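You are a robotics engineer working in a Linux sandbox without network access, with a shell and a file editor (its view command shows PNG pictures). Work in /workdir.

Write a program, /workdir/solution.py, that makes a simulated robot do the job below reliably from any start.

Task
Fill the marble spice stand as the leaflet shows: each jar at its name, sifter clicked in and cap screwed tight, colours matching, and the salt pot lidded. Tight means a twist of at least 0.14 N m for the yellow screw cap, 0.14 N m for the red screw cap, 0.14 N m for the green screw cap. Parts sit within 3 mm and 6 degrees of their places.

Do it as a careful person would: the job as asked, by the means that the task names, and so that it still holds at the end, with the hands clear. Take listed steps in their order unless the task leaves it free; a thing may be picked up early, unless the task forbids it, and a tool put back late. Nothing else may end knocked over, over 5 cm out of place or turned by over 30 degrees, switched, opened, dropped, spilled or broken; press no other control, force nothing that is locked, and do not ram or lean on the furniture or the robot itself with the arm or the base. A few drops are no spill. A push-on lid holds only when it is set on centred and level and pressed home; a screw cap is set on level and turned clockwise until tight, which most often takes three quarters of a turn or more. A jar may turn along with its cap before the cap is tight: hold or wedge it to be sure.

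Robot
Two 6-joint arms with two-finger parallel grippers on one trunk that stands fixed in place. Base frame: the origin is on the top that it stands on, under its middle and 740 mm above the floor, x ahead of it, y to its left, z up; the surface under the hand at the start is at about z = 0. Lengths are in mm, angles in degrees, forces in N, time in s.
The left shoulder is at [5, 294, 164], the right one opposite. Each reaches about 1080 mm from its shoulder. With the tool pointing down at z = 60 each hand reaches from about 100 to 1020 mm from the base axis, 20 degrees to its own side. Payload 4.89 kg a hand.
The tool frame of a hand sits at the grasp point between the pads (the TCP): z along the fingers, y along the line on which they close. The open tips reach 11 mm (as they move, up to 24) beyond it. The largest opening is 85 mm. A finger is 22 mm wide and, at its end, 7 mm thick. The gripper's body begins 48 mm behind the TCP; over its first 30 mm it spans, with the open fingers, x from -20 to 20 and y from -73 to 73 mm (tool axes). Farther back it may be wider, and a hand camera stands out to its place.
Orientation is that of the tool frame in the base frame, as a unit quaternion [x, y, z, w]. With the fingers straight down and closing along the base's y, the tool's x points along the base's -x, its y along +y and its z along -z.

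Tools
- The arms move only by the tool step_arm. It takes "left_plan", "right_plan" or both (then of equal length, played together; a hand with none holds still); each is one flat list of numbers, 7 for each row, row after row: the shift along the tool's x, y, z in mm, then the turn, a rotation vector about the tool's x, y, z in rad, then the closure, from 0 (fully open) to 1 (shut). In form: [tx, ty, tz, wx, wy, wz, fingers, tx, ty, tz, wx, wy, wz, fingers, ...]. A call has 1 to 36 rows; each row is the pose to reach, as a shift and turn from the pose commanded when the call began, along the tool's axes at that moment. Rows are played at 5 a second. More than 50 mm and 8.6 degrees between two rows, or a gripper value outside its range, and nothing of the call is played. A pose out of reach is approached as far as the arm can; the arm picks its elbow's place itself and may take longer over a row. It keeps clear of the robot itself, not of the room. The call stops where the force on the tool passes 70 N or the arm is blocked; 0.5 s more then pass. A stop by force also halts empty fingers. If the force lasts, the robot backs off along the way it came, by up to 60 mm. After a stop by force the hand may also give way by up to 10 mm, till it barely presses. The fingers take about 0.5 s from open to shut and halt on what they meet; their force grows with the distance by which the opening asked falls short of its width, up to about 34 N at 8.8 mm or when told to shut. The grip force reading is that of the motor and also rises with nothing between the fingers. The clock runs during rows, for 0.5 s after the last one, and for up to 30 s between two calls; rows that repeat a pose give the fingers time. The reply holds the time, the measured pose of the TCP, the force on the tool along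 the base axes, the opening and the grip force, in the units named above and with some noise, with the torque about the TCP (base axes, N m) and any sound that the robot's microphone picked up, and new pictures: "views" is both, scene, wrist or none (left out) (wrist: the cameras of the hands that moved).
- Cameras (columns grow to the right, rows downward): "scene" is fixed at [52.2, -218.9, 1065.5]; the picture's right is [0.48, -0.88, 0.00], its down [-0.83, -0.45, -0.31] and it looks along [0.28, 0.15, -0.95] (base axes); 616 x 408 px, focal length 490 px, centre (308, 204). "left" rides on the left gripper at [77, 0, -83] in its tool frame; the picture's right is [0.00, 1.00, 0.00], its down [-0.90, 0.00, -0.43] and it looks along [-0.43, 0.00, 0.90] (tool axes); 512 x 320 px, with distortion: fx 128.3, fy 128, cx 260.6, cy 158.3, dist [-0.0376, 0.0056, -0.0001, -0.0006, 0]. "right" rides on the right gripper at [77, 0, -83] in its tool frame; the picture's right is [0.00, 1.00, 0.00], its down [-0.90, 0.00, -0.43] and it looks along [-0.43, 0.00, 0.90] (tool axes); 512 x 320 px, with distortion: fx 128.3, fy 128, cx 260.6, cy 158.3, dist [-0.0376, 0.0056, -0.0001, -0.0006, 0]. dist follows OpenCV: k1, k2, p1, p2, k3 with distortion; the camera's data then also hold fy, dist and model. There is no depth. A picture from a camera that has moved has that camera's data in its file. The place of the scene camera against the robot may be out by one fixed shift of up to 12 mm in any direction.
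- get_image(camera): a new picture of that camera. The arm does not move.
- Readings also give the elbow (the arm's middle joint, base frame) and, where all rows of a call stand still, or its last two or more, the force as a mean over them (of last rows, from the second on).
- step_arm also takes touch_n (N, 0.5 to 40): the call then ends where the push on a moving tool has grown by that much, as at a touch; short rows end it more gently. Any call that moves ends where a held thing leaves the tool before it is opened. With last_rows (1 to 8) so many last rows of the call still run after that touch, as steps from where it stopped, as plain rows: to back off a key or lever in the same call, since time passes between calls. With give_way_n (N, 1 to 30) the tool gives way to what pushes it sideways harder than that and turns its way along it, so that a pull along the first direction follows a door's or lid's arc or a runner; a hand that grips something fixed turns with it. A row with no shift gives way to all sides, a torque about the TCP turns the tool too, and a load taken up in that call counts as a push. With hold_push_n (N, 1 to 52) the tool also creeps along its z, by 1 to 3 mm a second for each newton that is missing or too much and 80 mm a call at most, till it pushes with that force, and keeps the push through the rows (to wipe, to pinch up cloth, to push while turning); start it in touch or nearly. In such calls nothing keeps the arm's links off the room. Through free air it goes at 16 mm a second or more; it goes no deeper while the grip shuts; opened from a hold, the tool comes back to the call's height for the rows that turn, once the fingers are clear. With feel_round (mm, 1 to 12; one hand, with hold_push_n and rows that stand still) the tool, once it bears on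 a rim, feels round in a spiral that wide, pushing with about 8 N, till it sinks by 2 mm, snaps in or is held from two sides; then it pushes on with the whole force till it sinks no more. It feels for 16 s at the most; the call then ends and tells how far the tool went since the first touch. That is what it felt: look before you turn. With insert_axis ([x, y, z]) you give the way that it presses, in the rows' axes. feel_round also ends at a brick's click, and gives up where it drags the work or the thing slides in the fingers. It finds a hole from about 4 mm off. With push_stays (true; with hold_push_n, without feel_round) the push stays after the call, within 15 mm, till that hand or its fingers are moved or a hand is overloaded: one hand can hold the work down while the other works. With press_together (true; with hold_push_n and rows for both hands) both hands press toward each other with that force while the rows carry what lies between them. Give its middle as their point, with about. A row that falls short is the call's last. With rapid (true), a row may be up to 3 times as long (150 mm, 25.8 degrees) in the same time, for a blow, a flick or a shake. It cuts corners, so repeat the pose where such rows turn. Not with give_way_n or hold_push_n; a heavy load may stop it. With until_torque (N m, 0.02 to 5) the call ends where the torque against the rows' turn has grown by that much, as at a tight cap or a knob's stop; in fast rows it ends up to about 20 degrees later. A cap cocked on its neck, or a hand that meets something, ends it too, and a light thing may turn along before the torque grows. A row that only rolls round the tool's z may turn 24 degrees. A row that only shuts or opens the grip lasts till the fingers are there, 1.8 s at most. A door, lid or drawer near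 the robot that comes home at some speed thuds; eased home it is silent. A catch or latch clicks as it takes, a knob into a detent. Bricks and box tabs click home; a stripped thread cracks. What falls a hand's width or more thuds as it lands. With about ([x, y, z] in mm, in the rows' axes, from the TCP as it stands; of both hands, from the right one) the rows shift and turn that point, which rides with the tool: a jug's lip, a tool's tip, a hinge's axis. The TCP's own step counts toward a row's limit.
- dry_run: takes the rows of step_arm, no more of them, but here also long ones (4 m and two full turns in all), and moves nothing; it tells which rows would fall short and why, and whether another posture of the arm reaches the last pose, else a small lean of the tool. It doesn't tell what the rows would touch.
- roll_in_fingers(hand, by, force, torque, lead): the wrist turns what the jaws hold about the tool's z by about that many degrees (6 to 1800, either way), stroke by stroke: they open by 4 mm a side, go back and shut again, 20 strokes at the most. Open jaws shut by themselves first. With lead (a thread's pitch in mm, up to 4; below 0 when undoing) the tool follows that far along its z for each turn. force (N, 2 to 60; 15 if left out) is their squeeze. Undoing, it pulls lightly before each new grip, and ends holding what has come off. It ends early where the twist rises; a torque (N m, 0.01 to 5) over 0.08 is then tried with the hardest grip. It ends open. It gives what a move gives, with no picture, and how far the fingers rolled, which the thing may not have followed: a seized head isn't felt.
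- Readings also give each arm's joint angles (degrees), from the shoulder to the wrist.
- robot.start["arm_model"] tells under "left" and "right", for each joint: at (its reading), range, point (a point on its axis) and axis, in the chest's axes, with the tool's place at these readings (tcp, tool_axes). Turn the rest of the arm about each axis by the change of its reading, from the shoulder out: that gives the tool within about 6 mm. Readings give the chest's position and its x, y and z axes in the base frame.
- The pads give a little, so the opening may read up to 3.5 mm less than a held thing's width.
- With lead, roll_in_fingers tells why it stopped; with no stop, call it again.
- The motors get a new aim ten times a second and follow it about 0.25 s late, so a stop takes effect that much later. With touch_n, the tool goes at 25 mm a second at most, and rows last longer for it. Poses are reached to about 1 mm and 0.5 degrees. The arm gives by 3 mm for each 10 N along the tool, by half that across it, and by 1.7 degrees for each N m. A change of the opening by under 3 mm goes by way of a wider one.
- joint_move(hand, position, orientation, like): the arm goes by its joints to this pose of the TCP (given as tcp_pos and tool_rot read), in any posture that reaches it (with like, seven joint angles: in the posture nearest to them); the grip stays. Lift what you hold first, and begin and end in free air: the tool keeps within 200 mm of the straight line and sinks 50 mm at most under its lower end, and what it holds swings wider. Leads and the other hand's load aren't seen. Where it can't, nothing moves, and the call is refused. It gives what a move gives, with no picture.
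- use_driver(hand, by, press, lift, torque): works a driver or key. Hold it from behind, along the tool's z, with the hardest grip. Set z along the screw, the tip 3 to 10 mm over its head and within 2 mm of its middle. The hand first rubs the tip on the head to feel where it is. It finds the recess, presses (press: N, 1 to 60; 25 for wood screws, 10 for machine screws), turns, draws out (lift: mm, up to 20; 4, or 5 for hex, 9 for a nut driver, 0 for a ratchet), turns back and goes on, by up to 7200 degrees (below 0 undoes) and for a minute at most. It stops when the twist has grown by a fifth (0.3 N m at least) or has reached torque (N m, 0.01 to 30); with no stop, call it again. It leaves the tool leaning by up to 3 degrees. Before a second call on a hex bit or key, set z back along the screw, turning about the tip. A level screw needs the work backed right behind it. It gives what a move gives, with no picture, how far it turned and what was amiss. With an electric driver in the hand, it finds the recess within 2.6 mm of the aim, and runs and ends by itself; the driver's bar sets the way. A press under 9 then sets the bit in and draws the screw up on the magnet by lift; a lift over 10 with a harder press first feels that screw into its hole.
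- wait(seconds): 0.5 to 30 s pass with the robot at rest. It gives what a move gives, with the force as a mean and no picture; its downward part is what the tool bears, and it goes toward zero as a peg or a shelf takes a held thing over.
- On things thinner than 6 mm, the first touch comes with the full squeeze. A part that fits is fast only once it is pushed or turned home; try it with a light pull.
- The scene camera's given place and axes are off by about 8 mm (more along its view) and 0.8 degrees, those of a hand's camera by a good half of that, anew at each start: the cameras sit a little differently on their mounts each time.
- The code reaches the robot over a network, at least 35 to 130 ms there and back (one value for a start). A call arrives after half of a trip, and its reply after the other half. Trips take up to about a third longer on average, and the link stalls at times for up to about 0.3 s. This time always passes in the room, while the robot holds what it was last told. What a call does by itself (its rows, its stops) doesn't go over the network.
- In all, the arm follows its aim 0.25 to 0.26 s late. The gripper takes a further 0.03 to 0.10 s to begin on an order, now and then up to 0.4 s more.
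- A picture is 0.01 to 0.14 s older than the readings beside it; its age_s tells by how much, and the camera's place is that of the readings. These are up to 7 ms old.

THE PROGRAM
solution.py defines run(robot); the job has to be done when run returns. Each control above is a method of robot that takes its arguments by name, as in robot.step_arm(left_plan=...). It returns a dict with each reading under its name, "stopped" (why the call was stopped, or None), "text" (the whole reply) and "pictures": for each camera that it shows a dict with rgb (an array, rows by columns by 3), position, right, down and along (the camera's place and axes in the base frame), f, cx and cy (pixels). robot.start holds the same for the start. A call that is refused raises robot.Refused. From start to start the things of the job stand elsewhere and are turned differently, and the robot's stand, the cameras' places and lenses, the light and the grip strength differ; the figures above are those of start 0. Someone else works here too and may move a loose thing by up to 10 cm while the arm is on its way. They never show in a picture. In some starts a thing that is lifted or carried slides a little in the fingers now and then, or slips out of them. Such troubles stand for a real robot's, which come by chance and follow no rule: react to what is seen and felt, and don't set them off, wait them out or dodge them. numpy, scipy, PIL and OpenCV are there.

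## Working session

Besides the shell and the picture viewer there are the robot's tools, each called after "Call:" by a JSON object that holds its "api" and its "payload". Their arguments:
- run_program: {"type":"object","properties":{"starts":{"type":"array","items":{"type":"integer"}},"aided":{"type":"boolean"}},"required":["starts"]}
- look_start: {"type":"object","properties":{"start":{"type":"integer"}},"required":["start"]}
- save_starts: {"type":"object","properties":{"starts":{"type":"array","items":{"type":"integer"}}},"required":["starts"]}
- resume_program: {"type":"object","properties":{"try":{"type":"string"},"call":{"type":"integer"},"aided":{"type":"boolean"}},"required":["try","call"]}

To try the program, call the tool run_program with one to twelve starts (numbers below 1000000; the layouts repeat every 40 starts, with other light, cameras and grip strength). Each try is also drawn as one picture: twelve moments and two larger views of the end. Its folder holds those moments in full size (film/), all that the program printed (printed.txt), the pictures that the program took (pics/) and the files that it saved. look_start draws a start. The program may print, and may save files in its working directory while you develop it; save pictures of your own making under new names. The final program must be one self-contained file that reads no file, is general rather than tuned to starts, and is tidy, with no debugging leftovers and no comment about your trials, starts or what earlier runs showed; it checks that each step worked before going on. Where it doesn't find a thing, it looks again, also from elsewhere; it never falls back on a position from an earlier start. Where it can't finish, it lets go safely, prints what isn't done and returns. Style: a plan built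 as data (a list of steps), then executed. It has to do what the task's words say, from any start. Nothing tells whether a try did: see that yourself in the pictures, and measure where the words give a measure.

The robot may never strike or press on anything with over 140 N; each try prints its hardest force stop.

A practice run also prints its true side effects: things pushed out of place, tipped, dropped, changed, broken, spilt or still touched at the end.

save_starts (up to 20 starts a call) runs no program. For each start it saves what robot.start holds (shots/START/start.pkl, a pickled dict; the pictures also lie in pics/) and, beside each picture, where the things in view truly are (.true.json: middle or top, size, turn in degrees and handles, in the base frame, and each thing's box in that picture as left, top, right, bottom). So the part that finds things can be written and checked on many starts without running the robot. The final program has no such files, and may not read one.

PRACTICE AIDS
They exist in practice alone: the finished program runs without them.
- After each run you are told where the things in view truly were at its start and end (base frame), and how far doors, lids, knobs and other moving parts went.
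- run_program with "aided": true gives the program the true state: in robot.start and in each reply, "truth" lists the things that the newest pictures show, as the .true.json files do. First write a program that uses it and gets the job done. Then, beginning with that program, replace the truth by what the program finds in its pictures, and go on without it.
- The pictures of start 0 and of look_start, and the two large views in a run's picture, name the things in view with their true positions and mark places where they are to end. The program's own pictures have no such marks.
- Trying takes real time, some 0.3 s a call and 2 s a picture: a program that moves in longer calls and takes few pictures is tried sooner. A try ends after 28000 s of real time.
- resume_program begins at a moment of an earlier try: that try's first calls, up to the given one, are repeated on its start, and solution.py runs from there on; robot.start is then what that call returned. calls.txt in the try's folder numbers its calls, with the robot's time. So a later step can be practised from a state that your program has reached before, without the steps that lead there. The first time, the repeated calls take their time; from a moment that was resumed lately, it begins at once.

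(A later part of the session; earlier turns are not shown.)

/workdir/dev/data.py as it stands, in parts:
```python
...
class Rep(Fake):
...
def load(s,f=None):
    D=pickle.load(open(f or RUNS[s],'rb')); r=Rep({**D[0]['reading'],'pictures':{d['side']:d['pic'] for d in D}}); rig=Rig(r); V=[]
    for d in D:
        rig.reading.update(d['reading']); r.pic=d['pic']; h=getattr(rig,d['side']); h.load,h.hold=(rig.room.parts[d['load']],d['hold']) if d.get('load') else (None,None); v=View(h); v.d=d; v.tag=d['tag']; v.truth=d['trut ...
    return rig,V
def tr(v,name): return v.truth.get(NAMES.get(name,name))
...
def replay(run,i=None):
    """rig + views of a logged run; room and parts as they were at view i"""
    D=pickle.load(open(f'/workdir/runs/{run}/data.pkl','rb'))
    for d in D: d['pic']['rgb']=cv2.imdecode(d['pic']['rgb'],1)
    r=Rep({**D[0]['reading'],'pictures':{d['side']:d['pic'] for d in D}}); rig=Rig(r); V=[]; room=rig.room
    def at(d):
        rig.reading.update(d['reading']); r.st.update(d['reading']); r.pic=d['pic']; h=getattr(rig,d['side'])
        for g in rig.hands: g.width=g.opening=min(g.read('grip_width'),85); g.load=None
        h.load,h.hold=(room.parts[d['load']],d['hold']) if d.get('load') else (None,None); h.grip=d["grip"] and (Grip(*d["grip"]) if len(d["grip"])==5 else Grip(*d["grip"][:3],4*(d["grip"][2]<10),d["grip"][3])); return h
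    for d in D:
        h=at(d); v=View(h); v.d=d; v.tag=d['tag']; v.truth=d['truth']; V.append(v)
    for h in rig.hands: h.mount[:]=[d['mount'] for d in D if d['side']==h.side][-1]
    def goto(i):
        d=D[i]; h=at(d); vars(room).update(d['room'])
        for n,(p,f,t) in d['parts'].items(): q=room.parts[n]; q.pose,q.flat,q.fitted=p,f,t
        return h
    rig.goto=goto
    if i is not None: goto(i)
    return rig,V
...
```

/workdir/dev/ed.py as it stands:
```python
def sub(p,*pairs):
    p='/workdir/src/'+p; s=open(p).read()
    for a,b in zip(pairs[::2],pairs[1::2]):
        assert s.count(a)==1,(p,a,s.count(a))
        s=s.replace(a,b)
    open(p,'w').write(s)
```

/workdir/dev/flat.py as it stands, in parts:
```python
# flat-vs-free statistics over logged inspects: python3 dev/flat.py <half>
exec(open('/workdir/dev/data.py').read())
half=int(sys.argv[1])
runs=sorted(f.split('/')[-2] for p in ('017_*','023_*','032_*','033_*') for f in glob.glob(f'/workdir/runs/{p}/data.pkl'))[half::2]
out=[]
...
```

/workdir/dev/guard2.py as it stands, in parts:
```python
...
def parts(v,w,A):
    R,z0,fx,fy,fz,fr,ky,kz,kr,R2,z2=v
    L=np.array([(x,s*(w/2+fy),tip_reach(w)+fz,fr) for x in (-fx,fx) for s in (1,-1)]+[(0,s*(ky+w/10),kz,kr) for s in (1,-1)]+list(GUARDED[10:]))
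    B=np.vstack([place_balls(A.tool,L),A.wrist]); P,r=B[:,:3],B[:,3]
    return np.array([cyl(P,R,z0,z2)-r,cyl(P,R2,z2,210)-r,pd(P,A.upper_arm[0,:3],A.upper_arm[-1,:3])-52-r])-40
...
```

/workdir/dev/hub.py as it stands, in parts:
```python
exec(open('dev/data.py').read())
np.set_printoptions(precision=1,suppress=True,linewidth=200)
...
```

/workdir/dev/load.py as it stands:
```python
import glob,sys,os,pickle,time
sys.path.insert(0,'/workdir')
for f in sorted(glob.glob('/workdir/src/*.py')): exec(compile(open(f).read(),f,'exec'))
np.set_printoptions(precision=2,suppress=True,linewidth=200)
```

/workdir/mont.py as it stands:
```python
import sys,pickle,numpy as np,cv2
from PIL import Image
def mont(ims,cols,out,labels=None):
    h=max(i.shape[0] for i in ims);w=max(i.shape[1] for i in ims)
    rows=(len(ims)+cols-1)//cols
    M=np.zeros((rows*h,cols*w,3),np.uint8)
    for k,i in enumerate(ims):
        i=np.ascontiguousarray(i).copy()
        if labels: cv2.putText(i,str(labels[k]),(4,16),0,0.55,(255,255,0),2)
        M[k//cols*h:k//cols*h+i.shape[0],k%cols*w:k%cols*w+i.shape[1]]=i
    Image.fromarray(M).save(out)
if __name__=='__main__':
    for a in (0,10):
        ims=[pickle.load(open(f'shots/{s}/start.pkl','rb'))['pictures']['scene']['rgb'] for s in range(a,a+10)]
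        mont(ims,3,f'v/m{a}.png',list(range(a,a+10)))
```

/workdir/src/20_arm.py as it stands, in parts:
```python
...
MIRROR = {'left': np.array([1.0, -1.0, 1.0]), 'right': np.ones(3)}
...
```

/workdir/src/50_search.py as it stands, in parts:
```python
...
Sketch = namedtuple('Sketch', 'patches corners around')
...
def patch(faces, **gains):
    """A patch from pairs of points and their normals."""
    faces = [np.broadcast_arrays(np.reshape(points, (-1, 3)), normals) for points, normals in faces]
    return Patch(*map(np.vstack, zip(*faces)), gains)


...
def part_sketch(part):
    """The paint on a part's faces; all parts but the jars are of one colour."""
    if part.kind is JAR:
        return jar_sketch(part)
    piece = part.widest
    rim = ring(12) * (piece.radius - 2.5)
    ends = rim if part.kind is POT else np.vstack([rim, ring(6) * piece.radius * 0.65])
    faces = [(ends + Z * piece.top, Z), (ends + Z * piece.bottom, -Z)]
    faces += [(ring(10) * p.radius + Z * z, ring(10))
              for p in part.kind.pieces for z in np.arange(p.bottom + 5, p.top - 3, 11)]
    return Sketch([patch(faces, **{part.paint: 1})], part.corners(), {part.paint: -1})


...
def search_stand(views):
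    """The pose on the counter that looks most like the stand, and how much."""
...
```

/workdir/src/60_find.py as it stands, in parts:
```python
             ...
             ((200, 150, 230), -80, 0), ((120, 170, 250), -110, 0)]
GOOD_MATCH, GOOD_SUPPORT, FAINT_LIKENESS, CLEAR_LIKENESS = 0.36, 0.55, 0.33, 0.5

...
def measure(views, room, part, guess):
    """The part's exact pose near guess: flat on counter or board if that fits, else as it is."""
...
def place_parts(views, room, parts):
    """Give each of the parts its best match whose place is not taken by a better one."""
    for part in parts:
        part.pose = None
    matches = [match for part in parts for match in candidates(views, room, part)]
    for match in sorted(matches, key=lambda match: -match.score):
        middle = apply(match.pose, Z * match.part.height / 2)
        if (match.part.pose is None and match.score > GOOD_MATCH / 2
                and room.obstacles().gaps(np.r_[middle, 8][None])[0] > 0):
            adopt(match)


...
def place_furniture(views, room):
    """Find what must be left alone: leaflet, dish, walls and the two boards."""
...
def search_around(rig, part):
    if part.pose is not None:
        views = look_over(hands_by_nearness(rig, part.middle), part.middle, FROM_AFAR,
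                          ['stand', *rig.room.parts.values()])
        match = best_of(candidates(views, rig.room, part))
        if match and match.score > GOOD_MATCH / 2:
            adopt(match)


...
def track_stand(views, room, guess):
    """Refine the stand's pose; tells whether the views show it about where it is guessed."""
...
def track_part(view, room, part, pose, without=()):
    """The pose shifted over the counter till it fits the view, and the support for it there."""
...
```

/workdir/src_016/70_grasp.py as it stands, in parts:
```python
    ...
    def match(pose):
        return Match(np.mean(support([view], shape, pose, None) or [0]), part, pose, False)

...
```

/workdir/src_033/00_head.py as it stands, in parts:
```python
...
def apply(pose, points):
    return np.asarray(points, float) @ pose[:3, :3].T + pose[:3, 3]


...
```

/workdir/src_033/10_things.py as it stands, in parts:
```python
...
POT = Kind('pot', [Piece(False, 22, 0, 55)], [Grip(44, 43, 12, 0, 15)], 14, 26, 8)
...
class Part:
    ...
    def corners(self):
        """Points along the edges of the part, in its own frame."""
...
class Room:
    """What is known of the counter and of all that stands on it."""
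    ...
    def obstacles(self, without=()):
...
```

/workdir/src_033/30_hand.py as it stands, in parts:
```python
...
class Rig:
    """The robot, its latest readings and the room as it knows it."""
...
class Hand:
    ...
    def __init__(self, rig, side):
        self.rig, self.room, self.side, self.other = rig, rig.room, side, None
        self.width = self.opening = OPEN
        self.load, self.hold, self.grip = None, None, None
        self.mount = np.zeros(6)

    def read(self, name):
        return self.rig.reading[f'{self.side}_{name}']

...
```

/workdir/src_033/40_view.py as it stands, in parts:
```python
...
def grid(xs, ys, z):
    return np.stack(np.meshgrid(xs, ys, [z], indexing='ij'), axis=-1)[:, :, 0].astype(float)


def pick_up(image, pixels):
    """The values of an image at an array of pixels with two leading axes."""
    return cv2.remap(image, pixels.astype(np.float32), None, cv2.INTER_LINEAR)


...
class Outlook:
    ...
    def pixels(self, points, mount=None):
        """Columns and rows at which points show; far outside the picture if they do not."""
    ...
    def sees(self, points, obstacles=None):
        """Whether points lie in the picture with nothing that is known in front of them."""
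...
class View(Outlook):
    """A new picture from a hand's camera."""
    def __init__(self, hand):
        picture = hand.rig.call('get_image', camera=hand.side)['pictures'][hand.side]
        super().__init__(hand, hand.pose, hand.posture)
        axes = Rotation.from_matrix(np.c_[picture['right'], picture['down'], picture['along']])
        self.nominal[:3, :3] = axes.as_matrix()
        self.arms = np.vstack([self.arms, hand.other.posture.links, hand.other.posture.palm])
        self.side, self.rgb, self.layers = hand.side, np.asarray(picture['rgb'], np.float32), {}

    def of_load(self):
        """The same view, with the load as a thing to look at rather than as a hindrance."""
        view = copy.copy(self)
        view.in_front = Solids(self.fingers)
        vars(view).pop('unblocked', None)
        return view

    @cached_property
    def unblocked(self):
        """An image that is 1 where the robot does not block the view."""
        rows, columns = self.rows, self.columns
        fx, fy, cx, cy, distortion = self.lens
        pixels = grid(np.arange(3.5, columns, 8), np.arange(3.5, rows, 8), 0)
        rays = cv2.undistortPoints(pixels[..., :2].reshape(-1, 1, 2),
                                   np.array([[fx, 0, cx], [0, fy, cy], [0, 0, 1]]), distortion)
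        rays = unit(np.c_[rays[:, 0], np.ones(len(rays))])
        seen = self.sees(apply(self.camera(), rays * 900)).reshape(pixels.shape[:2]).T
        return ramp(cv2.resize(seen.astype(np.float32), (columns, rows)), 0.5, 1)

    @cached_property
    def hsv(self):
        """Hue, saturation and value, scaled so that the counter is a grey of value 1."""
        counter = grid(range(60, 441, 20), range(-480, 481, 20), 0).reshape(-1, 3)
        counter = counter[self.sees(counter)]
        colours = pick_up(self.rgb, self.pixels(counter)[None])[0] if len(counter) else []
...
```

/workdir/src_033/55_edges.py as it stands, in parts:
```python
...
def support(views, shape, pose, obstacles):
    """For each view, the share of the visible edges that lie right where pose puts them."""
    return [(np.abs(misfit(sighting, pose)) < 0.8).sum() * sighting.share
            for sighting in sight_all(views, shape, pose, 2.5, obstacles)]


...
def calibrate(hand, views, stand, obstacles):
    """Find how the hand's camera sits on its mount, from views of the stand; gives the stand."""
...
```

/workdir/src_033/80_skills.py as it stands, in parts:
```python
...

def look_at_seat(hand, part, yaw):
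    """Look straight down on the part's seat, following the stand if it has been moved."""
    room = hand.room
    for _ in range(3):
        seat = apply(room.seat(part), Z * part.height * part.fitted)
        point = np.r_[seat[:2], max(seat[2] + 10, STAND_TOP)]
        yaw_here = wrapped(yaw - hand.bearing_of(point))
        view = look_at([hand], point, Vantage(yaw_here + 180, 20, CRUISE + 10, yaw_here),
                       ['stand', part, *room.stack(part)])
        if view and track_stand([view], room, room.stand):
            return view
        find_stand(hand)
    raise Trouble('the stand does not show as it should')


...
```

View /workdir/v/a.png

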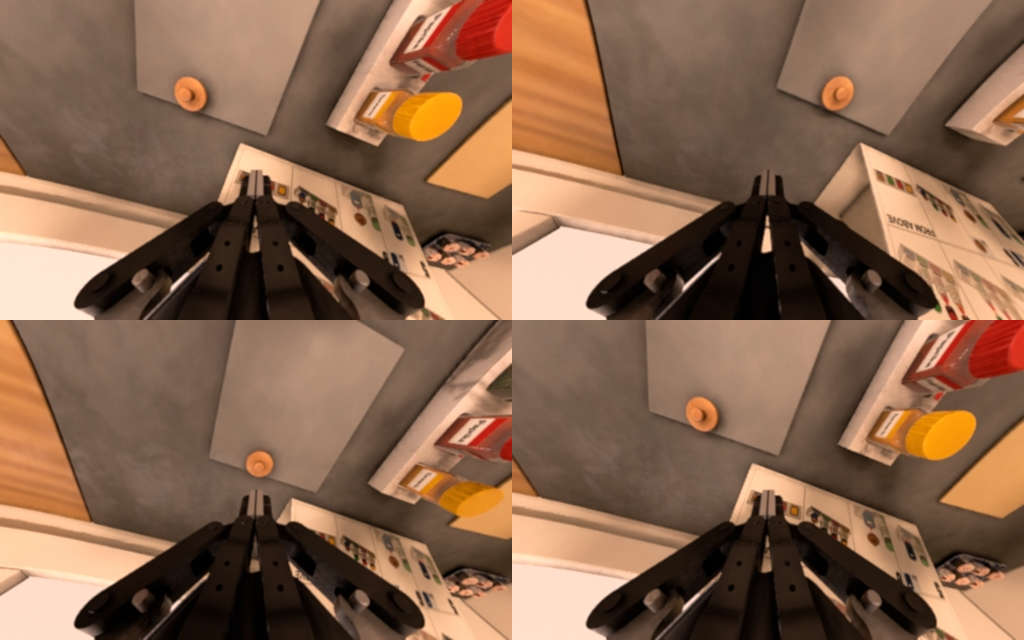

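```bash
cd /workdir && cat > dev/cast.py <<'EOF'
exec(open('dev/data.py').read())
np.set_printoptions(precision=2,suppress=True,linewidth=200)
half=int(sys.argv[1]); out=[]
runs=sorted(f.split('/')[-2] for p in ('01[67]_*','023_*','032_*','033_*') for f in glob.glob(f'/workdir/runs/{p}/data.pkl'))[half::2]
C=grid(range(60, 441, 20), range(-480, 481, 20), 0).reshape(-1, 3)
for run in runs:
    rig,V=replay(run)
    for i,v in enumerate(V):
        c=C[v.sees(C)]
        col=pick_up(v.rgb,v.pixels(c)[None])[0] if len(c) else np.zeros((0,3))
        out.append((run,i,v.side,v.tag,col.astype(np.uint8)))
    del V
pickle.dump(out,open(f'/tmp/cast{half}.pkl','wb'))
EOF
export OMP_NUM_THREADS=1 OPENBLAS_NUM_THREADS=1; python3 dev/cast.py 0 & python3 dev/cast.py 1; wait
cat > /tmp/w.py <<'EOF'
import pickle,numpy as np,collections
np.set_printoptions(precision=2,suppress=True,linewidth=200)
O=sum((pickle.load(open(f'/tmp/cast{h}.pkl','rb')) for h in (0,1)),[])
G=collections.defaultdict(list)
for run,i,side,tag,col in O: G[run,side].append((i,col.astype(float)+1))
print('fewest samples',sorted(len(o[4]) for o in O)[:12],len(O))
def old(col):
    g=[c for c in col if np.ptp(c)<0.28*c.max()] or [np.full(3,80.)]
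    return np.median([c/c.mean() for c in g],axis=0),np.median(np.mean(g,axis=1)),len(g)/max(len(col),1)
def new(col):
    t=col/col.mean(axis=1,keepdims=True); m=np.median(t,axis=0)
    k=np.abs(t-m).max(axis=1)<0.08
    return np.median(t[k],axis=0),np.median(col[k].mean(axis=1)),k.mean()
rows=[]
for k,L in G.items():
    L=[(i,c) for i,c in L if len(c)>5]
    N=[new(c) for i,c in L]; P=[old(c) for i,c in L]
    m=np.median([n[0] for n in N],axis=0)
    rows.append((np.ptp(m)/m.max(),k,m,max(np.abs(n[0]-m).max() for n in N),max(np.abs(p[0]-m).max() for p in P),min(p[2] for p in P),min(n[2] for n in N),np.percentile([n[1] for n in N],[0,50,100])))
rows.sort(key=lambda r:-r[0])
for r in rows[:8]+sorted(rows,key=lambda r:-r[3])[:6]: print(f'{r[0]:.2f}',*r[1],r[2],f'dev new {r[3]:.3f} old {r[4]:.3f} share old {r[5]:.2f} new {r[6]:.2f}',r[7].round())
print(np.percentile([r[0] for r in rows],[0,25,50,75,90,100]))
EOF
python3 /tmp/w.py
```

```text
fewest samples [0, 0, 0, 0, 0, 1, 1, 2, 2, 2, 2, 2] 6756
0.35 023_start29 right [1.23 0.97 0.8 ] dev new 0.024 old 0.275 share old 0.00 new 0.60 [ 90. 111. 138.]
0.23 023_start18 left [1.12 1.02 0.86] dev new 0.103 old 0.102 share old 0.18 new 0.37 [ 31.  54. 103.]
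0.20 017_start21 right [1.09 1.03 0.88] dev new 0.049 old 0.021 share old 0.42 new 0.44 [ 51.  79. 105.]
0.18 032_start69 left [1.08 1.03 0.89] dev new 0.217 old 0.031 share old 0.19 new 0.27 [21. 62. 86.]
0.17 032_start36 left [1.1  0.99 0.91] dev new 0.063 old 0.026 share old 0.42 new 0.38 [43. 76. 97.]
0.17 017_start21 left [1.07 1.03 0.89] dev new 0.128 old 0.027 share old 0.34 new 0.33 [30. 61. 85.]
0.17 023_start29 left [1.08 1.01 0.9 ] dev new 0.231 old 0.033 share old 0.22 new 0.30 [42. 85. 98.]
0.16 033_start49 left [1.09 1.   0.91] dev new 0.159 old 0.028 share old 0.42 new 0.06 [ 48.  80. 103.]
0.09 033_start52 left [1.06 0.98 0.96] dev new 0.277 old 0.069 share old 0.35 new 0.02 [ 41.  84. 128.]
0.04 033_start44 left [0.98 1.01 1.01] dev new 0.270 old 0.046 share old 0.41 new 0.05 [ 39.  82. 121.]
0.03 033_start64 left [0.98 1.   1.02] dev new 0.259 old 0.048 share old 0.48 new 0.12 [ 16.  83. 115.]
0.03 023_start31 left [0.99 0.99 1.02] dev new 0.253 old 0.033 share old 0.40 new 0.21 [ 34.  78. 124.]
0.04 016_start10 left [0.98 0.99 1.02] dev new 0.251 old 0.029 share old 0.43 new 0.09 [ 45.  78. 112.]
0.04 016_start2 left [1.02 1.01 0.97] dev new 0.237 old 0.089 share old 0.12 new 0.10 [ 63. 102. 140.]
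[0.01 0.04 0.06 0.09 0.14 0.35]
```

```bash
cd /workdir && cat > /tmp/w.py <<'EOF'
import pickle,numpy as np,collections
np.set_printoptions(precision=2,suppress=True,linewidth=200)
O=sum((pickle.load(open(f'/tmp/cast{h}.pkl','rb')) for h in (0,1)),[])
G=collections.defaultdict(list)
for run,i,side,tag,col in O: G[run,side].append((i,col.astype(float)+1,tag))
def fin(g): return np.median(g/g.mean(axis=1,keepdims=True),axis=0),np.median(g.mean(axis=1))
def old(col):
    g=col[np.ptp(col,axis=1)<0.28*col.max(axis=1)] if len(col) else col
    return fin(g if len(g) else np.full((1,3),80.))
def new(col,pool,th=0.22):
    usual=np.median(pool,axis=0); t=col/usual
    return fin(np.vstack([np.tile(usual,(10,1)),col[np.ptp(t,axis=1)<th*t.max(axis=1)]]))
rows=[];allv=[]
for k,L in G.items():
    P=[old(c) for i,c,_ in L]; N=[new(c,np.vstack([x[1] for x in L[:max(j+1,3)]])) for j,(i,c,_) in enumerate(L)]
    m=np.median([n[0] for n in N],axis=0)
    rows.append((max(np.abs(n[0]-m).max() for n in N),max(np.abs(p[0]-m).max() for p in P),k,m,np.percentile([n[1] for n in N],[0,50,100]),np.percentile([n[1] for n in P],[0,50,100])))
    allv+=[(np.abs(n[0]-p[0]).max(),abs(np.log(n[1]/p[1])),k,l[0],l[2],len(l[1]),n[1],p[1]) for n,p,l in zip(N,P,L)]
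for key in (0,1):
    for r in sorted(rows,key=lambda r:-r[key])[:4]: print(f'dev new {r[0]:.3f} old {r[1]:.3f}',*r[2],r[3],r[4].round(),r[5].round())
print(np.percentile([a[0] for a in allv],[50,90,99])*100,np.percentile([a[1] for a in allv],[50,90,99]))
for a in sorted([a for a in allv if a[2]!=('023_start29','right')],key=lambda a:-a[1])[:8]: print(a[2:6],round(a[6]),round(a[7]))
EOF
python3 /tmp/w.py
```

```text
dev new 0.248 old 0.026 017_start16 left [1.01 0.99 1.  ] [ 41.  70. 106.] [ 45.  74. 108.]
dev new 0.089 old 0.025 032_start69 left [1.07 1.03 0.9 ] [33. 63. 80.] [54. 66. 81.]
dev new 0.086 old 0.090 032_start48 left [0.97 1.   1.03] [ 41.  82. 100.] [ 41.  81. 101.]
dev new 0.084 old 0.085 032_start48 right [0.96 1.   1.04] [70. 82. 93.] [70. 82. 94.]
dev new 0.023 old 0.277 023_start29 right [1.23 0.97 0.8 ] [ 91. 110. 132.] [ 78. 144. 242.]
dev new 0.086 old 0.090 032_start48 left [0.97 1.   1.03] [ 41.  82. 100.] [ 41.  81. 101.]
dev new 0.066 old 0.086 016_start2 left [1.02 1.01 0.97] [ 66. 101. 126.] [ 62.  98. 132.]
dev new 0.084 old 0.085 032_start48 right [0.96 1.   1.04] [70. 82. 93.] [70. 82. 94.]
[ 0.09  0.55 10.4 ] [0.01 0.04 0.38]
(('033_start64', 'left'), 116, 'attempt/set_on/set_down', 2) 88 14
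(('033_start64', 'left'), 106, 'attempt/set_on/inspect', 7) 88 15
(('033_start64', 'left'), 117, 'attempt/set_down', 2) 88 16
(('033_start64', 'left'), 125, 'attempt/set_down', 2) 88 16
(('033_start64', 'left'), 118, 'attempt/set_down', 2) 88 17
(('033_start64', 'left'), 109, 'attempt/set_on/set_down', 2) 88 17
(('033_start64', 'left'), 46, 'attempt/set_down', 9) 86 17
(('033_start64', 'left'), 111, 'attempt/set_down', 2) 88 19
```

```bash
cd /workdir && cat > /tmp/w2.py <<'EOF'
exec(open('/tmp/w.py').read().split('rows=[];allv')[0])
for k in (('017_start16','left'),('032_start69','left'),('032_start48','left')):
    L=G[k]
    for j,(i,c,tag) in enumerate(L):
        pool=np.vstack([x[1] for x in L[:max(j+1,3)]]); n=new(c,pool); p=old(c); m=np.median([old(x[1])[0] for x in L],axis=0)
        if np.abs(n[0]-m).max()>0.05: print(k,j,i,tag,len(c),np.median(pool,axis=0),n,p)
M=np.array([np.median([old(x[1])[0] for x in L],axis=0) for L in G.values()]); print(np.sort(M[:,0]/M[:,2]))
EOF
python3 /tmp/w2.py | cut -c1-200
```

```text
('017_start16', 'left') 0 0 get_bearings 702 [80. 71. 57.] (array([1.12, 1.01, 0.89]), np.float64(69.33333333333333)) (array([1.01, 0.99, 1.  ]), np.float64(77.66666666666667))
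('017_start16', 'left') 1 1 get_bearings 287 [80. 71. 57.] (array([1.23, 1.02, 0.75]), np.float64(85.5)) (array([1.02, 0.99, 0.99]), np.float64(50.666666666666664))
('017_start16', 'left') 2 2 get_bearings 539 [80. 71. 57.] (array([1.09, 1.  , 0.91]), np.float64(52.0)) (array([1.03, 0.99, 0.98]), np.float64(54.333333333333336))
('032_start69', 'left') 15 25 attempt/set_on/inspect 159 [69. 65. 54.] (array([1.12, 1.04, 0.83]), np.float64(58.333333333333336)) (array([1.09, 1.04, 0.87]), np.float64(64.16666666666667))
('032_start69', 'left') 17 27 attempt/set_on/inspect 306 [69. 65. 53.] (array([1.11, 1.04, 0.85]), np.float64(54.16666666666667)) (array([1.08, 1.04, 0.88]), np.float64(57.0))
('032_start69', 'left') 18 28 attempt/set_on/take 306 [69. 64. 53.] (array([1.11, 1.04, 0.85]), np.float64(56.16666666666667)) (array([1.08, 1.03, 0.89]), np.float64(59.666666666666664))
('032_start69', 'left') 19 29 attempt/set_on/inspect 162 [69. 65. 53.] (array([1.12, 1.04, 0.83]), np.float64(62.333333333333336)) (array([1.09, 1.04, 0.88]), np.float64(67.33333333333333))
('032_start69', 'left') 21 31 attempt/set_on/inspect 307 [69. 64. 52.] (array([1.11, 1.04, 0.84]), np.float64(52.333333333333336)) (array([1.08, 1.03, 0.89]), np.float64(56.666666666666664))
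('032_start69', 'left') 22 32 attempt/set_on/take 187 [69. 64. 52.] (array([1.14, 1.05, 0.81]), np.float64(33.0)) (array([1.08, 1.04, 0.88]), np.float64(57.0))
('032_start69', 'left') 23 33 attempt/set_on 216 [68. 64. 52.] (array([1.13, 1.05, 0.82]), np.float64(43.5)) (array([1.09, 1.03, 0.88]), np.float64(60.33333333333333))
('032_start69', 'left') 36 46 attempt/set_on/take 561 [71. 67. 54.] (array([1.11, 1.04, 0.84]), np.float64(55.16666666666667)) (array([1.07, 1.03, 0.9 ]), np.float64(61.0))
('032_start48', 'left') 0 0 get_bearings/survey 342 [86. 87. 84.] (array([1.04, 1.  , 0.96]), np.float64(78.5)) (array([1.05, 1.  , 0.96]), np.float64(76.33333333333333))
('032_start48', 'left') 7 14 get_bearings/survey 262 [85. 86. 85.] (array([1.05, 0.99, 0.95]), np.float64(69.33333333333333)) (array([1.05, 0.99, 0.95]), np.float64(67.0))
('032_start48', 'left') 24 34 attempt/set_on/inspect 88 [82. 83. 82.] (array([1.05, 1.  , 0.96]), np.float64(70.0)) (array([1.06, 1.  , 0.95]), np.float64(67.83333333333334))
('032_start48', 'left') 25 35 attempt/set_on/inspect 276 [82. 83. 82.] (array([1.05, 1.  , 0.95]), np.float64(74.66666666666667)) (array([1.06, 1.  , 0.95]), np.float64(73.0))
('032_start48', 'left') 26 36 attempt/set_on/inspect 269 [82. 83. 82.] (array([1.05, 1.  , 0.95]), np.float64(72.16666666666666)) (array([1.05, 1.  , 0.95]), np.float64(71.0))
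('032_start48', 'left') 27 37 attempt/set_on/take 189 [82. 82. 81.] (array([1.06, 1.  , 0.95]), np.float64(67.83333333333334)) (array([1.06, 1.  , 0.94]), np.float64(66.0))
('032_start48', 'left') 28 38 attempt/set_on 277 [82. 82. 81.] (array([1.05, 1.  , 0.95]), np.float64(66.5)) (array([1.06, 1.  , 0.95]), np.float64(65.5))
[0.88 0.89 0.9  0.92 0.93 0.93 0.93 0.93 0.93 0.94 0.94 0.94 0.95 0.95 0.95 0.95 0.96 0.96 0.96 0.96 0.96 0.96 0.97 0.97 0.97 0.97 0.98 0.98 0.98 0.98 0.98 0.98 0.98 0.99 0.99 0.99 0.99 0.99 0.99
 1.   1.   1.   1.   1.   1.01 1.01 1.02 1.02 1.03 1.03 1.03 1.03 1.03 1.03 1.04 1.04 1.04 1.04 1.04 1.05 1.05 1.05 1.05 1.05 1.05 1.05 1.05 1.06 1.06 1.06 1.06 1.06 1.06 1.06 1.07 1.07 1.07 1.07
 1.07 1.07 1.08 1.08 1.08 1.09 1.09 1.1  1.1  1.1  1.1  1.11 1.11 1.12 1.12 1.12 1.13 1.13 1.13 1.15 1.15 1.16 1.16 1.17 1.18 1.18 1.18 1.19 1.19 1.19 1.21 1.21 1.24 1.25]
```

```bash
cd /workdir && python3 - <<'EOF'
s=open('/tmp/w.py').read()
a=s.index('def new'); b=s.index('rows=[];allv')
s=s[:a]+'''def sat(c): return np.ptp(c,axis=1)/c.max(axis=1)
def new(col,pool):
    lim=np.percentile(sat(pool),35)+0.15
    g=col[sat(col)<lim] if len(col) else col
    return fin(g if len(g)>=15 else pool[sat(pool)<lim])
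'''+s[b:]
open('/tmp/w.py','w').write(s)
EOF
python3 /tmp/w.py
```

```text
dev new 0.088 old 0.090 032_start48 left [0.97 1.   1.03] [ 40.  81. 101.] [ 41.  81. 101.]
dev new 0.085 old 0.085 032_start48 right [0.96 1.   1.04] [70. 82. 94.] [70. 82. 94.]
dev new 0.076 old 0.071 023_start18 left [1.09 1.01 0.89] [39. 64. 99.] [ 45.  70. 101.]
dev new 0.075 old 0.077 017_start26 left [1.05 1.01 0.95] [29. 57. 74.] [26. 56. 74.]
dev new 0.023 old 0.276 023_start29 right [1.23 0.97 0.8 ] [ 90. 111. 137.] [ 78. 144. 242.]
dev new 0.088 old 0.090 032_start48 left [0.97 1.   1.03] [ 40.  81. 101.] [ 41.  81. 101.]
dev new 0.036 old 0.090 016_start2 left [1.02 1.01 0.97] [ 61. 101. 134.] [ 62.  98. 132.]
dev new 0.085 old 0.085 032_start48 right [0.96 1.   1.04] [70. 82. 94.] [70. 82. 94.]
[0.04 0.27 9.8 ] [0.   0.02 0.37]
(('033_start64', 'left'), 116, 'attempt/set_on/set_down', 2) 86 14
(('033_start64', 'left'), 106, 'attempt/set_on/inspect', 7) 86 15
(('033_start64', 'left'), 117, 'attempt/set_down', 2) 86 16
(('033_start64', 'left'), 125, 'attempt/set_down', 2) 86 16
(('033_start64', 'left'), 118, 'attempt/set_down', 2) 86 17
(('033_start64', 'left'), 109, 'attempt/set_on/set_down', 2) 86 17
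(('033_start64', 'left'), 46, 'attempt/set_down', 9) 85 17
(('033_start64', 'left'), 111, 'attempt/set_down', 2) 86 19
```

```bash
cd /workdir && python3 - <<'EOF'
exec(open('dev/ed.py').read())
sub('30_hand.py','''        self.mount = np.zeros(6)
''','''        self.mount, self.counter_colours = np.zeros(6), []
''')
sub('40_view.py','''def pick_up(image, pixels):''','''def saturation_of(colours):
    return np.ptp(colours, axis=1) / colours.max(axis=1)


def pick_up(image, pixels):''','''        self.side, self.rgb, self.layers = hand.side, np.asarray(picture['rgb'], np.float32), {}
''','''        self.side, self.rgb, self.layers = hand.side, np.asarray(picture['rgb'], np.float32), {}
        counter = grid(range(60, 441, 20), range(-480, 481, 20), 0).reshape(-1, 3)
        self.colours = pick_up(self.rgb, self.pixels(counter)[None])[0, self.sees(counter)] + 1
        self.all_colours = hand.counter_colours
        self.all_colours.append(self.colours)
''','''    @cached_property
    def hsv(self):
        """Hue, saturation and value, scaled so that the counter is a grey of value 1."""
        counter = grid(range(60, 441, 20), range(-480, 481, 20), 0).reshape(-1, 3)
        counter = counter[self.sees(counter)]
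        colours = pick_up(self.rgb, self.pixels(counter)[None])[0] if len(counter) else []
        greys = [c + 1 for c in colours if np.ptp(c) < 0.28 * c.max()] or [np.full(3, 80.0)]
        cast = np.median([c / c.mean() for c in greys], axis=0)
        grey = cast * np.median(np.mean(greys, axis=1))
''','''    def counter_grey(self):
        """The colour of the bare counter: in this view if it shows enough, else in all so far."""
        pooled = np.vstack(self.all_colours)
        limit = np.percentile(saturation_of(pooled), 35) + 0.15
        own, pooled = (c[saturation_of(c) < limit] for c in (self.colours, pooled))
        greys = own if len(own) >= 15 else pooled
        values = greys.mean(axis=1, keepdims=True)
        return np.median(greys / values, axis=0) * np.median(values)

    @cached_property
    def hsv(self):
        """Hue, saturation and value, scaled so that the counter is a grey of value 1."""
        grey = self.counter_grey()
''')
s=open('dev/data.py').read()
s=s.replace("""    for d in D: d['pic']['rgb']=cv2.imdecode(d['pic']['rgb'],1)
""","""    for d in D: d['pic']['rgb']=cv2.imdecode(d['pic']['rgb'],1)
    if os.environ.get('FX'):
        for d in D: im=d['pic']['rgb'].astype(np.float32); d['pic']['rgb']=np.clip(eval(os.environ['FX']),0,255).astype(np.uint8)
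""")
open('dev/data.py','w').write('import os\n'+s)
EOF
sh dev/reg.sh r9 '023_start2[59]'; python3 dev/regshow.py r9 2 | cut -c1-150
cat > /tmp/w.py <<'EOF'
exec(open('dev/data.py').read())
import json
np.set_printoptions(precision=2,suppress=True,linewidth=200)
R=[]
for f in sorted(glob.glob('shots/*/start.pkl')):
    st=pickle.load(open(f,'rb')); rig=Rig(Rep(st))
    for h in rig.hands:
        rig.robot.pic=st['pictures'][h.side]; v=View(h)
        if len(v.colours)>40:
            g=v.counter_grey(); im=v.rgb.mean(axis=2); noise=np.median(np.abs(im-cv2.blur(im,(3,3))))
            R.append((int(f.split('/')[1]),h.side=='left',g[0]/g[2],g[1]/np.sqrt(g[0]*g[2]),g.mean(),noise))
R=np.array(R); print(len(R))
for c,n in ((2,'R/B'),(3,'G'),(4,'value'),(5,'noise')):
    o=np.argsort(R[:,c]); print(n,[(int(r[0]),'rl'[int(r[1])],round(r[c],2)) for r in R[np.r_[o[:4],o[len(o)//2],o[-5:]]].tolist()])
EOF
python3 /tmp/w.py
```

```text
inspect 36 chosen
   insp 023_start25 v36 turmeric jar err [0.  0.5 0. ] tilt 0/0 flat 1 score 0.42 sup 0.74 min 0.59 like 0.58
 best false:
   insp 023_start29 v32 turmeric jar err [ 18.9   4.1 -38.1] tilt 81/0 flat 0 score 0.13 sup 0.30 min 0.26 like 0.42
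   insp 023_start25 v32 turmeric jar err [ 69.4 -96.  -19.8] tilt 82/0 flat 0 score 0.11 sup 0.33 min 0.22 like 0.33
     parsley jar 4 0.65 0.80 | 0.78 0.86 | 0.83 0.91
     turmeric jar 3 0.42 0.46 | 0.74 0.77 | 0.58 0.60
     paprika jar 2 0.70 0.79 | 0.78 0.83 | 0.89 0.94
     red sifter 4 0.89 0.94 | 0.99 1.00 | 0.91 0.94
     yellow sifter 6 0.66 0.68 | 0.90 0.98 | 0.67 0.75
     green sifter 2 0.95 0.97 | 1.00 1.00 | 0.95 0.97
     green cap 2 0.80 0.83 | 0.82 0.85 | 0.97 0.98
     yellow cap 3 0.66 0.91 | 0.75 0.96 | 0.87 0.93
     red cap 2 0.80 0.85 | 0.85 0.89 | 0.94 0.96
     salt pot 2 0.59 0.61 | 0.82 0.84 | 0.72 0.73
     salt pot lid 6 0.72 0.79 | 0.86 0.90 | 0.72 0.88
survey 22 chosen
 best false:
   surv 023_start25 v0 yellow sifter err [179.8 -98.8  -2.6] tilt 52/0 flat 0 score 0.29 sup 0.58 min 0.48 like 0.50
   surv 023_start29 v0 yellow cap err [-294.6   72.    -9.6] tilt 40/0 flat 0 score 0.24 sup 0.37 min 0.20 like 0.63
     turmeric jar 2 0.53 0.67 | 0.64 0.73 | 0.88 0.92
     paprika jar 2 0.58 0.66 | 0.65 0.78 | 0.82 0.86
     parsley jar 2 0.48 0.61 | 0.61 0.75 | 0.79 0.81
     yellow sifter 2 0.75 0.81 | 0.78 0.85 | 0.88 0.92
     red sifter 2 0.86 0.91 | 0.91 0.95 | 0.95 0.96
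     green sifter 2 0.83 0.86 | 0.85 0.88 | 0.98 0.98
     yellow cap 2 0.65 0.78 | 0.78 0.88 | 0.83 0.88
     red cap 2 0.83 0.86 | 0.92 0.92 | 0.90 0.94
     green cap 2 0.84 0.85 | 0.87 0.88 | 0.96 0.97
     salt pot 2 0.46 0.52 | 0.69 0.69 | 0.67 0.75
     salt pot lid 2 0.89 0.90 | 1.00 1.00 | 0.89 0.90
239
R/B [(244, 'r', 0.88), (30, 'l', 0.89), (251, 'l', 0.91), (209, 'l', 0.93), (248, 'l', 1.06), (246, 'l', 1.23), (21, 'r', 1.24), (0, 'r', 1.24), (247, 'l', 1.36), (29, 'r', 1.55)]
G [(38, 'l', 0.98), (262, 'r', 0.98), (22, 'l', 0.98), (262, 'l', 0.98), (5, 'l', 1.01), (226, 'l', 1.05), (20, 'r', 1.05), (211, 'r', 1.05), (270, 'l', 1.05), (21, 'r', 1.05)]
value [(8, 'l', 52.04), (206, 'l', 55.21), (215, 'l', 56.34), (264, 'l', 57.07), (11, 'r', 88.53), (12, 'l', 120.44), (37, 'r', 127.58), (4, 'r', 135.55), (22, 'r', 138.42), (2, 'r', 140.72)]
noise [(278, 'r', 0.56), (215, 'l', 0.56), (209, 'r', 0.56), (212, 'r', 0.56), (222, 'r', 0.63), (25, 'r', 0.81), (231, 'r', 0.81), (10, 'r', 0.85), (205, 'r', 0.85), (261, 'r', 0.85)]
```

```bash
cd /workdir && cat > dev/stress.py <<'EOF'
# FX='im*[1.2,1,.8]' python3 dev/stress.py runs... : bearings, inspects, seat views under changed pictures
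exec(open('/workdir/dev/data.py').read())
np.set_printoptions(precision=1,suppress=True,linewidth=200)
for run in sys.argv[1:]:
    rig,V=replay(run); n=max(i for i,v in enumerate(V) if v.tag.startswith('get_bearings'))+1
    rig.goto(n); ref=dict(vars(rig.room)); ref['boards']=dict(ref['boards']); mounts={h.side:h.mount.copy() for h in rig.hands}
    W=V[:n]; first=next(i for i,v in enumerate(W) if 'survey' not in v.tag); last=max(i for i,v in enumerate(W) if 'survey' not in v.tag)+1
    room=Room(); o=[]
    for h in rig.hands: h.mount[:]=0
    place_furniture(W[:first],room); room.stand,al=search_stand(W[:first]); ob=room.obstacles(['stand'])
    for h in rig.hands: room.stand=calibrate(h,[v for v in W[:last] if v.side==h.side],room.stand,ob)
    ag=np.percentile(support(W[:last],stand_edges,room.stand,ob) or [0],15)
    place_furniture(W,room)
    d=lambda a,b: np.linalg.norm((a-b)[:2,3])
    o.append(f'stand like {al:.2f} sup {ag:.2f} d {d(room.stand,ref["stand"]):.1f} mount {max(np.abs(h.mount-mounts[h.side])[:3].max() for h in rig.hands):.1f} leaflet {d(room.leaflet,ref["leaflet"]):.0f} dish {d(room.dish,ref["dish"]):.0f} boards {max(d(room.boards[s],ref["boards"][s]) for s in MIRROR):.0f} walls {room.back_wall-ref["back_wall"]:.0f} {room.left_wall-ref["left_wall"]:.0f}')
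    place_parts(W,room,room.parts.values())
    o+=[f'SURVEY-MISS {p.name}' for p in room.parts.values() if p.pose is None or np.linalg.norm(p.middle-tr(W[-1],p.name)['centre'])>8]
    room=rig.room; S=[]; K=[]; T=[]
    for i,v in enumerate(V):
        if v.tag.endswith('inspect') and not V[i-1].tag.endswith('inspect'):
            rig.goto(i); p=room.parts[v.d['part']]; t=tr(V[i+2],p.name)
            if np.linalg.norm(p.middle-t['centre'])<10:
                m=measure(V[i:i+3],room,p,p.pose); S.append((round(float(m.score),2),p.name,round(float(np.linalg.norm(apply(m.pose,Z*p.height/2)-t['centre'])),1),round(float(min(support(V[i:i+3],partial(part_edges,p),m.pose,room.obstacles([p])) or [0])),2)))
        if v.tag.endswith('take'):
            rig.goto(i); p=room.parts[v.d['part']]; K.append((round(float(track_part(v,room,p,p.pose)[1]),2),p.name))
        if v.tag.endswith('look_at_seat'):
            rig.goto(i); T.append(track_stand([v],room,room.stand))
    print(run,*o,'\n   low',sorted(S)[:3],'err',max(s[2] for s in S),'minsup',min(s[3] for s in S),'take',sorted(K)[:2],'seat',sum(T),len(T),flush=True)
EOF
export OMP_NUM_THREADS=1 OPENBLAS_NUM_THREADS=1
for fx in 'im' 'im*[1.22,.97,.8]' 'im*1.6' 'im*.6+np.random.normal(0,2,im.shape)' 'cv2.GaussianBlur(im,(0,0),.8)'; do echo "== $fx"; FX="$fx" python3 dev/stress.py 032_start32 032_start70 > /tmp/o1 2>&1 & FX="$fx" python3 dev/stress.py 032_start48 032_start36 2>&1; wait; cat /tmp/o1; done | cut -c1-260
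```

```text
== im
032_start48 stand like 1.14 sup 0.96 d 0.0 mount 0.0 leaflet 0 dish 0 boards 0 walls 0 0 
   low [(0.44, 'salt pot', 0.7, 0.73), (0.7, 'paprika jar', 0.5, 0.74), (0.7, 'parsley jar', 0.6, 0.76)] err 1.1 minsup 0.73 take [(0.77, 'salt pot'), (0.79, 'green sifter')] seat 16 16
032_start36 stand like 1.03 sup 0.96 d 0.0 mount 0.0 leaflet 1 dish 0 boards 0 walls 0 0 
   low [(0.57, 'salt pot', 0.6, 0.64), (0.7, 'turmeric jar', 0.7, 0.81), (0.83, 'paprika jar', 0.1, 0.83)] err 0.9 minsup 0.64 take [(0.0, 'red sifter'), (0.88, 'paprika jar')] seat 16 16
032_start32 stand like 1.06 sup 0.94 d 0.0 mount 0.0 leaflet 0 dish 0 boards 0 walls 0 0 
   low [(0.46, 'salt pot', 0.6, 0.64), (0.72, 'yellow sifter', 0.7, 0.85), (0.75, 'yellow sifter', 0.5, 0.9)] err 1.1 minsup 0.58 take [(0.02, 'green sifter'), (0.78, 'yellow cap')] seat 16 16
032_start70 stand like 1.01 sup 0.91 d 0.0 mount 0.0 leaflet 1 dish 0 boards 1 walls 0 0 
   low [(0.51, 'salt pot', 0.9, 0.68), (0.57, 'turmeric jar', 0.3, 0.81), (0.65, 'parsley jar', 0.7, 0.86)] err 0.9 minsup 0.68 take [(0.72, 'parsley jar'), (0.83, 'salt pot')] seat 16 16
== im*[1.22,.97,.8]
032_start48 stand like 1.15 sup 0.88 d 0.1 mount 0.0 leaflet 1 dish 1 boards 1 walls 0 0 
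   low [(0.38, 'salt pot', 0.6, 0.64), (0.7, 'parsley jar', 0.5, 0.76), (0.71, 'paprika jar', 0.5, 0.75)] err 1.1 minsup 0.64 take [(0.72, 'salt pot'), (0.79, 'green sifter')] seat 16 16
032_start36 stand like 1.02 sup 0.90 d 0.1 mount 0.1 leaflet 1 dish 0 boards 1 walls 0 0 
   low [(0.47, 'salt pot', 0.6, 0.56), (0.71, 'turmeric jar', 0.7, 0.81), (0.82, 'red cap', 0.5, 0.75)] err 0.9 minsup 0.56 take [(0.0, 'red sifter'), (0.67, 'salt pot')] seat 16 16
032_start32 stand like 1.06 sup 0.85 d 0.1 mount 0.1 leaflet 1 dish 0 boards 0 walls 0 0 
   low [(0.41, 'salt pot', 0.6, 0.57), (0.63, 'yellow sifter', 0.4, 0.79), (0.7, 'yellow sifter', 0.7, 0.85)] err 1.3 minsup 0.57 take [(0.02, 'green sifter'), (0.77, 'salt pot')] seat 16 16
032_start70 stand like 1.00 sup 0.88 d 0.1 mount 0.2 leaflet 0 dish 0 boards 1 walls 0 0 
   low [(0.43, 'salt pot', 0.9, 0.6), (0.52, 'salt pot', 0.6, 0.6), (0.57, 'turmeric jar', 0.2, 0.82)] err 0.9 minsup 0.6 take [(0.67, 'salt pot'), (0.69, 'parsley jar')] seat 16 16
== im*1.6
032_start48 stand like 1.13 sup 0.63 d 0.2 mount 0.6 leaflet 1 dish 0 boards 0 walls 0 0 
   low [(0.38, 'salt pot', 0.6, 0.64), (0.46, 'turmeric jar', 0.6, 0.56), (0.48, 'yellow sifter', 2.8, 0.55)] err 2.8 minsup 0.55 take [(0.71, 'turmeric jar'), (0.75, 'yellow sifter')] seat 16 16
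032_start36 stand like 0.96 sup 0.90 d 0.1 mount 0.4 leaflet 1 dish 0 boards 1 walls 0 0 
   low [(0.5, 'yellow sifter', 0.8, 0.6), (0.52, 'yellow sifter', 2.3, 0.71), (0.55, 'salt pot lid', 0.6, 0.96)] err 2.3 minsup 0.6 take [(0.0, 'red sifter'), (0.67, 'yellow cap')] seat 16 16
032_start32 stand like 0.96 sup 0.73 d 0.2 mount 0.6 leaflet 0 dish 1 boards 1 walls -4 0 
   low [(0.39, 'yellow sifter', 5.5, 0.73), (0.45, 'red sifter', 3.9, 0.59), (0.46, 'red sifter', 3.2, 0.59)] err 5.5 minsup 0.52 take [(0.02, 'green sifter'), (0.55, 'yellow cap')] seat 16 16
032_start70 stand like 0.96 sup 0.70 d 0.3 mount 0.9 leaflet 6 dish 0 boards 2 walls 0 0 
   low [(0.36, 'turmeric jar', 0.7, 0.54), (0.48, 'salt pot', 1.2, 0.58), (0.54, 'parsley jar', 1.0, 0.72)] err 1.4 minsup 0.54 take [(0.71, 'parsley jar'), (0.76, 'parsley jar')] seat 16 16
== im*.6+np.random.normal(0,2,im.shape)
032_start48 stand like 1.14 sup 0.91 d 0.1 mount 0.3 leaflet 0 dish 2 boards 0 walls 0 0 
   low [(0.4, 'salt pot', 0.7, 0.71), (0.6, 'parsley jar', 0.4, 0.69), (0.66, 'paprika jar', 0.6, 0.75)] err 1.4 minsup 0.69 take [(0.69, 'salt pot'), (0.7, 'green sifter')] seat 16 16
032_start36 stand like 1.03 sup 0.92 d 0.1 mount 0.2 leaflet 0 dish 1 boards 1 walls 0 0 
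   low [(0.45, 'salt pot', 0.8, 0.66), (0.67, 'turmeric jar', 0.7, 0.76), (0.76, 'salt pot lid', 0.5, 0.77)] err 0.8 minsup 0.66 take [(0.11, 'red sifter'), (0.84, 'green cap')] seat 16 16
032_start32 stand like 1.07 sup 0.92 d 0.3 mount 0.3 leaflet 1 dish 1 boards 0 walls 0 0 
   low [(0.43, 'salt pot', 0.5, 0.58), (0.73, 'salt pot lid', 1.1, 0.81), (0.73, 'yellow sifter', 0.8, 0.81)] err 1.2 minsup 0.58 take [(0.12, 'green sifter'), (0.77, 'salt pot')] seat 16 16
032_start70 stand like 1.01 sup 0.91 d 0.1 mount 0.1 leaflet 1 dish 0 boards 1 walls 0 0 
   low [(0.45, 'salt pot', 1.0, 0.64), (0.58, 'salt pot', 0.8, 0.75), (0.6, 'turmeric jar', 0.3, 0.79)] err 1.0 minsup 0.64 take [(0.67, 'parsley jar'), (0.76, 'salt pot')] seat 16 16
== cv2.GaussianBlur(im,(0,0),.8)
032_start48 stand like 1.13 sup 0.93 d 0.1 mount 0.3 leaflet 0 dish 0 boards 1 walls 0 0 
   low [(0.38, 'salt pot', 0.6, 0.71), (0.6, 'paprika jar', 0.7, 0.6), (0.6, 'parsley jar', 0.6, 0.63)] err 1.2 minsup 0.6 take [(0.68, 'turmeric jar'), (0.7, 'paprika jar')] seat 16 16
032_start36 stand like 1.04 sup 0.94 d 0.1 mount 0.3 leaflet 1 dish 0 boards 1 walls 0 0 
   low [(0.54, 'salt pot', 0.7, 0.62), (0.61, 'turmeric jar', 0.6, 0.77), (0.73, 'paprika jar', 0.1, 0.65)] err 0.9 minsup 0.62 take [(0.0, 'red sifter'), (0.81, 'paprika jar')] seat 16 16
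032_start32 stand like 1.07 sup 0.85 d 0.1 mount 0.1 leaflet 1 dish 1 boards 0 walls 0 0 
   low [(0.42, 'salt pot', 0.5, 0.58), (0.62, 'yellow sifter', 0.6, 0.85), (0.65, 'yellow sifter', 0.5, 0.94)] err 1.1 minsup 0.58 take [(0.02, 'green sifter'), (0.78, 'yellow cap')] seat 16 16
032_start70 stand like 1.00 sup 0.89 d 0.1 mount 0.3 leaflet 4 dish 1 boards 1 walls 0 0 SURVEY-MISS turmeric jar 
   low [(0.47, 'turmeric jar', 0.4, 0.69), (0.5, 'salt pot', 0.8, 0.68), (0.58, 'parsley jar', 0.7, 0.72)] err 1.0 minsup 0.65 take [(0.56, 'parsley jar'), (0.81, 'paprika jar')] seat 16 16
```

```bash
cd /workdir && python3 - <<'EOF'
exec(open('dev/ed.py').read())
sub('50_search.py','''    """The paint on a part's faces; all parts but the jars are of one colour."""''','''    """The paint on a part's faces; all but the jars are of one colour, less the pot's gloss."""''',
'''    return Sketch([patch(faces, **{part.paint: 1})], part.corners(), {part.paint: -1})''',
'''    gain = 1.3 if part.kind is POT else 1.0
    return Sketch([patch(faces, **{part.paint: gain})], part.corners(), {part.paint: -1})''')
sub('60_find.py','''GOOD_MATCH, GOOD_SUPPORT, FAINT_LIKENESS, CLEAR_LIKENESS = 0.36, 0.55, 0.33, 0.5''','''FAIR_MATCH, GOOD_MATCH, GOOD_SUPPORT, FAINT_LIKENESS, CLEAR_LIKENESS = 0.18, 0.32, 0.55, 0.33, 0.5''',
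'''match.part.pose is None and match.score > GOOD_MATCH / 2''','''match.part.pose is None and match.score > FAIR_MATCH''',
'''        if match and match.score > GOOD_MATCH / 2:''','''        if match and match.score > FAIR_MATCH:''')
EOF
awk 'length>100' src/*.py; python3 dev/unused.py; sh dev/reg.sh r9 '032_start4[78]'; python3 dev/regshow.py r9 3 | cut -c1-150 | grep -v "sifter [0-9]\|cap [0-9]\|jar [0-9]"; sh dev/forty.sh dev/feas.py; sh mk.sh
```

```text
arg stand_edges eye
arg underside_edges eye
def run
undefined set()
no doc ['__init__', '__init__', '__init__', '__init__']
inspect 26 chosen
 best false:
   insp 032_start47 v34 paprika jar err [ 10.2  -1.6 -29.4] tilt 100/0 flat 0 score 0.08 sup 0.20 min 0.16 like 0.39
   insp 032_start48 v27 turmeric jar err [ 16.6  13.3 -31. ] tilt 79/0 flat 0 score 0.08 sup 0.28 min 0.16 like 0.28
   insp 032_start48 v20 parsley jar err [  7.7   2.1 -19.2] tilt 74/0 flat 0 score 0.07 sup 0.24 min 0.12 like 0.28
     salt pot 2 0.57 0.80 | 0.76 0.86 | 0.75 0.91
     salt pot lid 2 0.95 0.96 | 0.99 0.99 | 0.96 0.97
survey 22 chosen
 best false:
   surv 032_start48 v0 paprika jar err [ -334.3 -1008.9   -24. ] tilt 79/0 flat 0 score 0.29 sup 0.59 min 0.56 like 0.49
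   surv 032_start47 v0 red cap err [ -78.3 -197.   -17.1] tilt 61/0 flat 0 score 0.29 sup 0.40 min 0.34 like 0.71
   surv 032_start48 v0 green sifter err [  58.9 -103.3    0.6] tilt 38/23 flat 0 score 0.28 sup 0.56 min 0.46 like 0.49
     salt pot 2 0.40 0.69 | 0.59 0.76 | 0.67 0.87
     salt pot lid 2 0.91 0.94 | 0.94 0.97 | 0.97 0.97
2 parj(l l30 neck) 22s
6 turj(l l105 neck) turj(r l50) 23s
12 parj(l l30 neck) 15s
14 papj(l l75) papj(l l60) 14s
21 parj(l l120 neck) parj(l l70) 21s
26 papj(l l75) 17s
35 turj(l l105) turj(r l60) 20s
37 papj(l l75) papj(l l60) 16s
38 papj(l l75) 16s
39 parj(r l90) parj(l l50) 16s
```

```bash
cd /workdir && grep -c "FAIR_MATCH" solution.py && grep -c "INJECTED" solution.py; grep -c "_HOOKS" solution.py; ls runs | tail -3; awk 'length>100' src/*.py | wc -l
```

```text
3
0
2
033_start56
033_start60
033_start64
0
```

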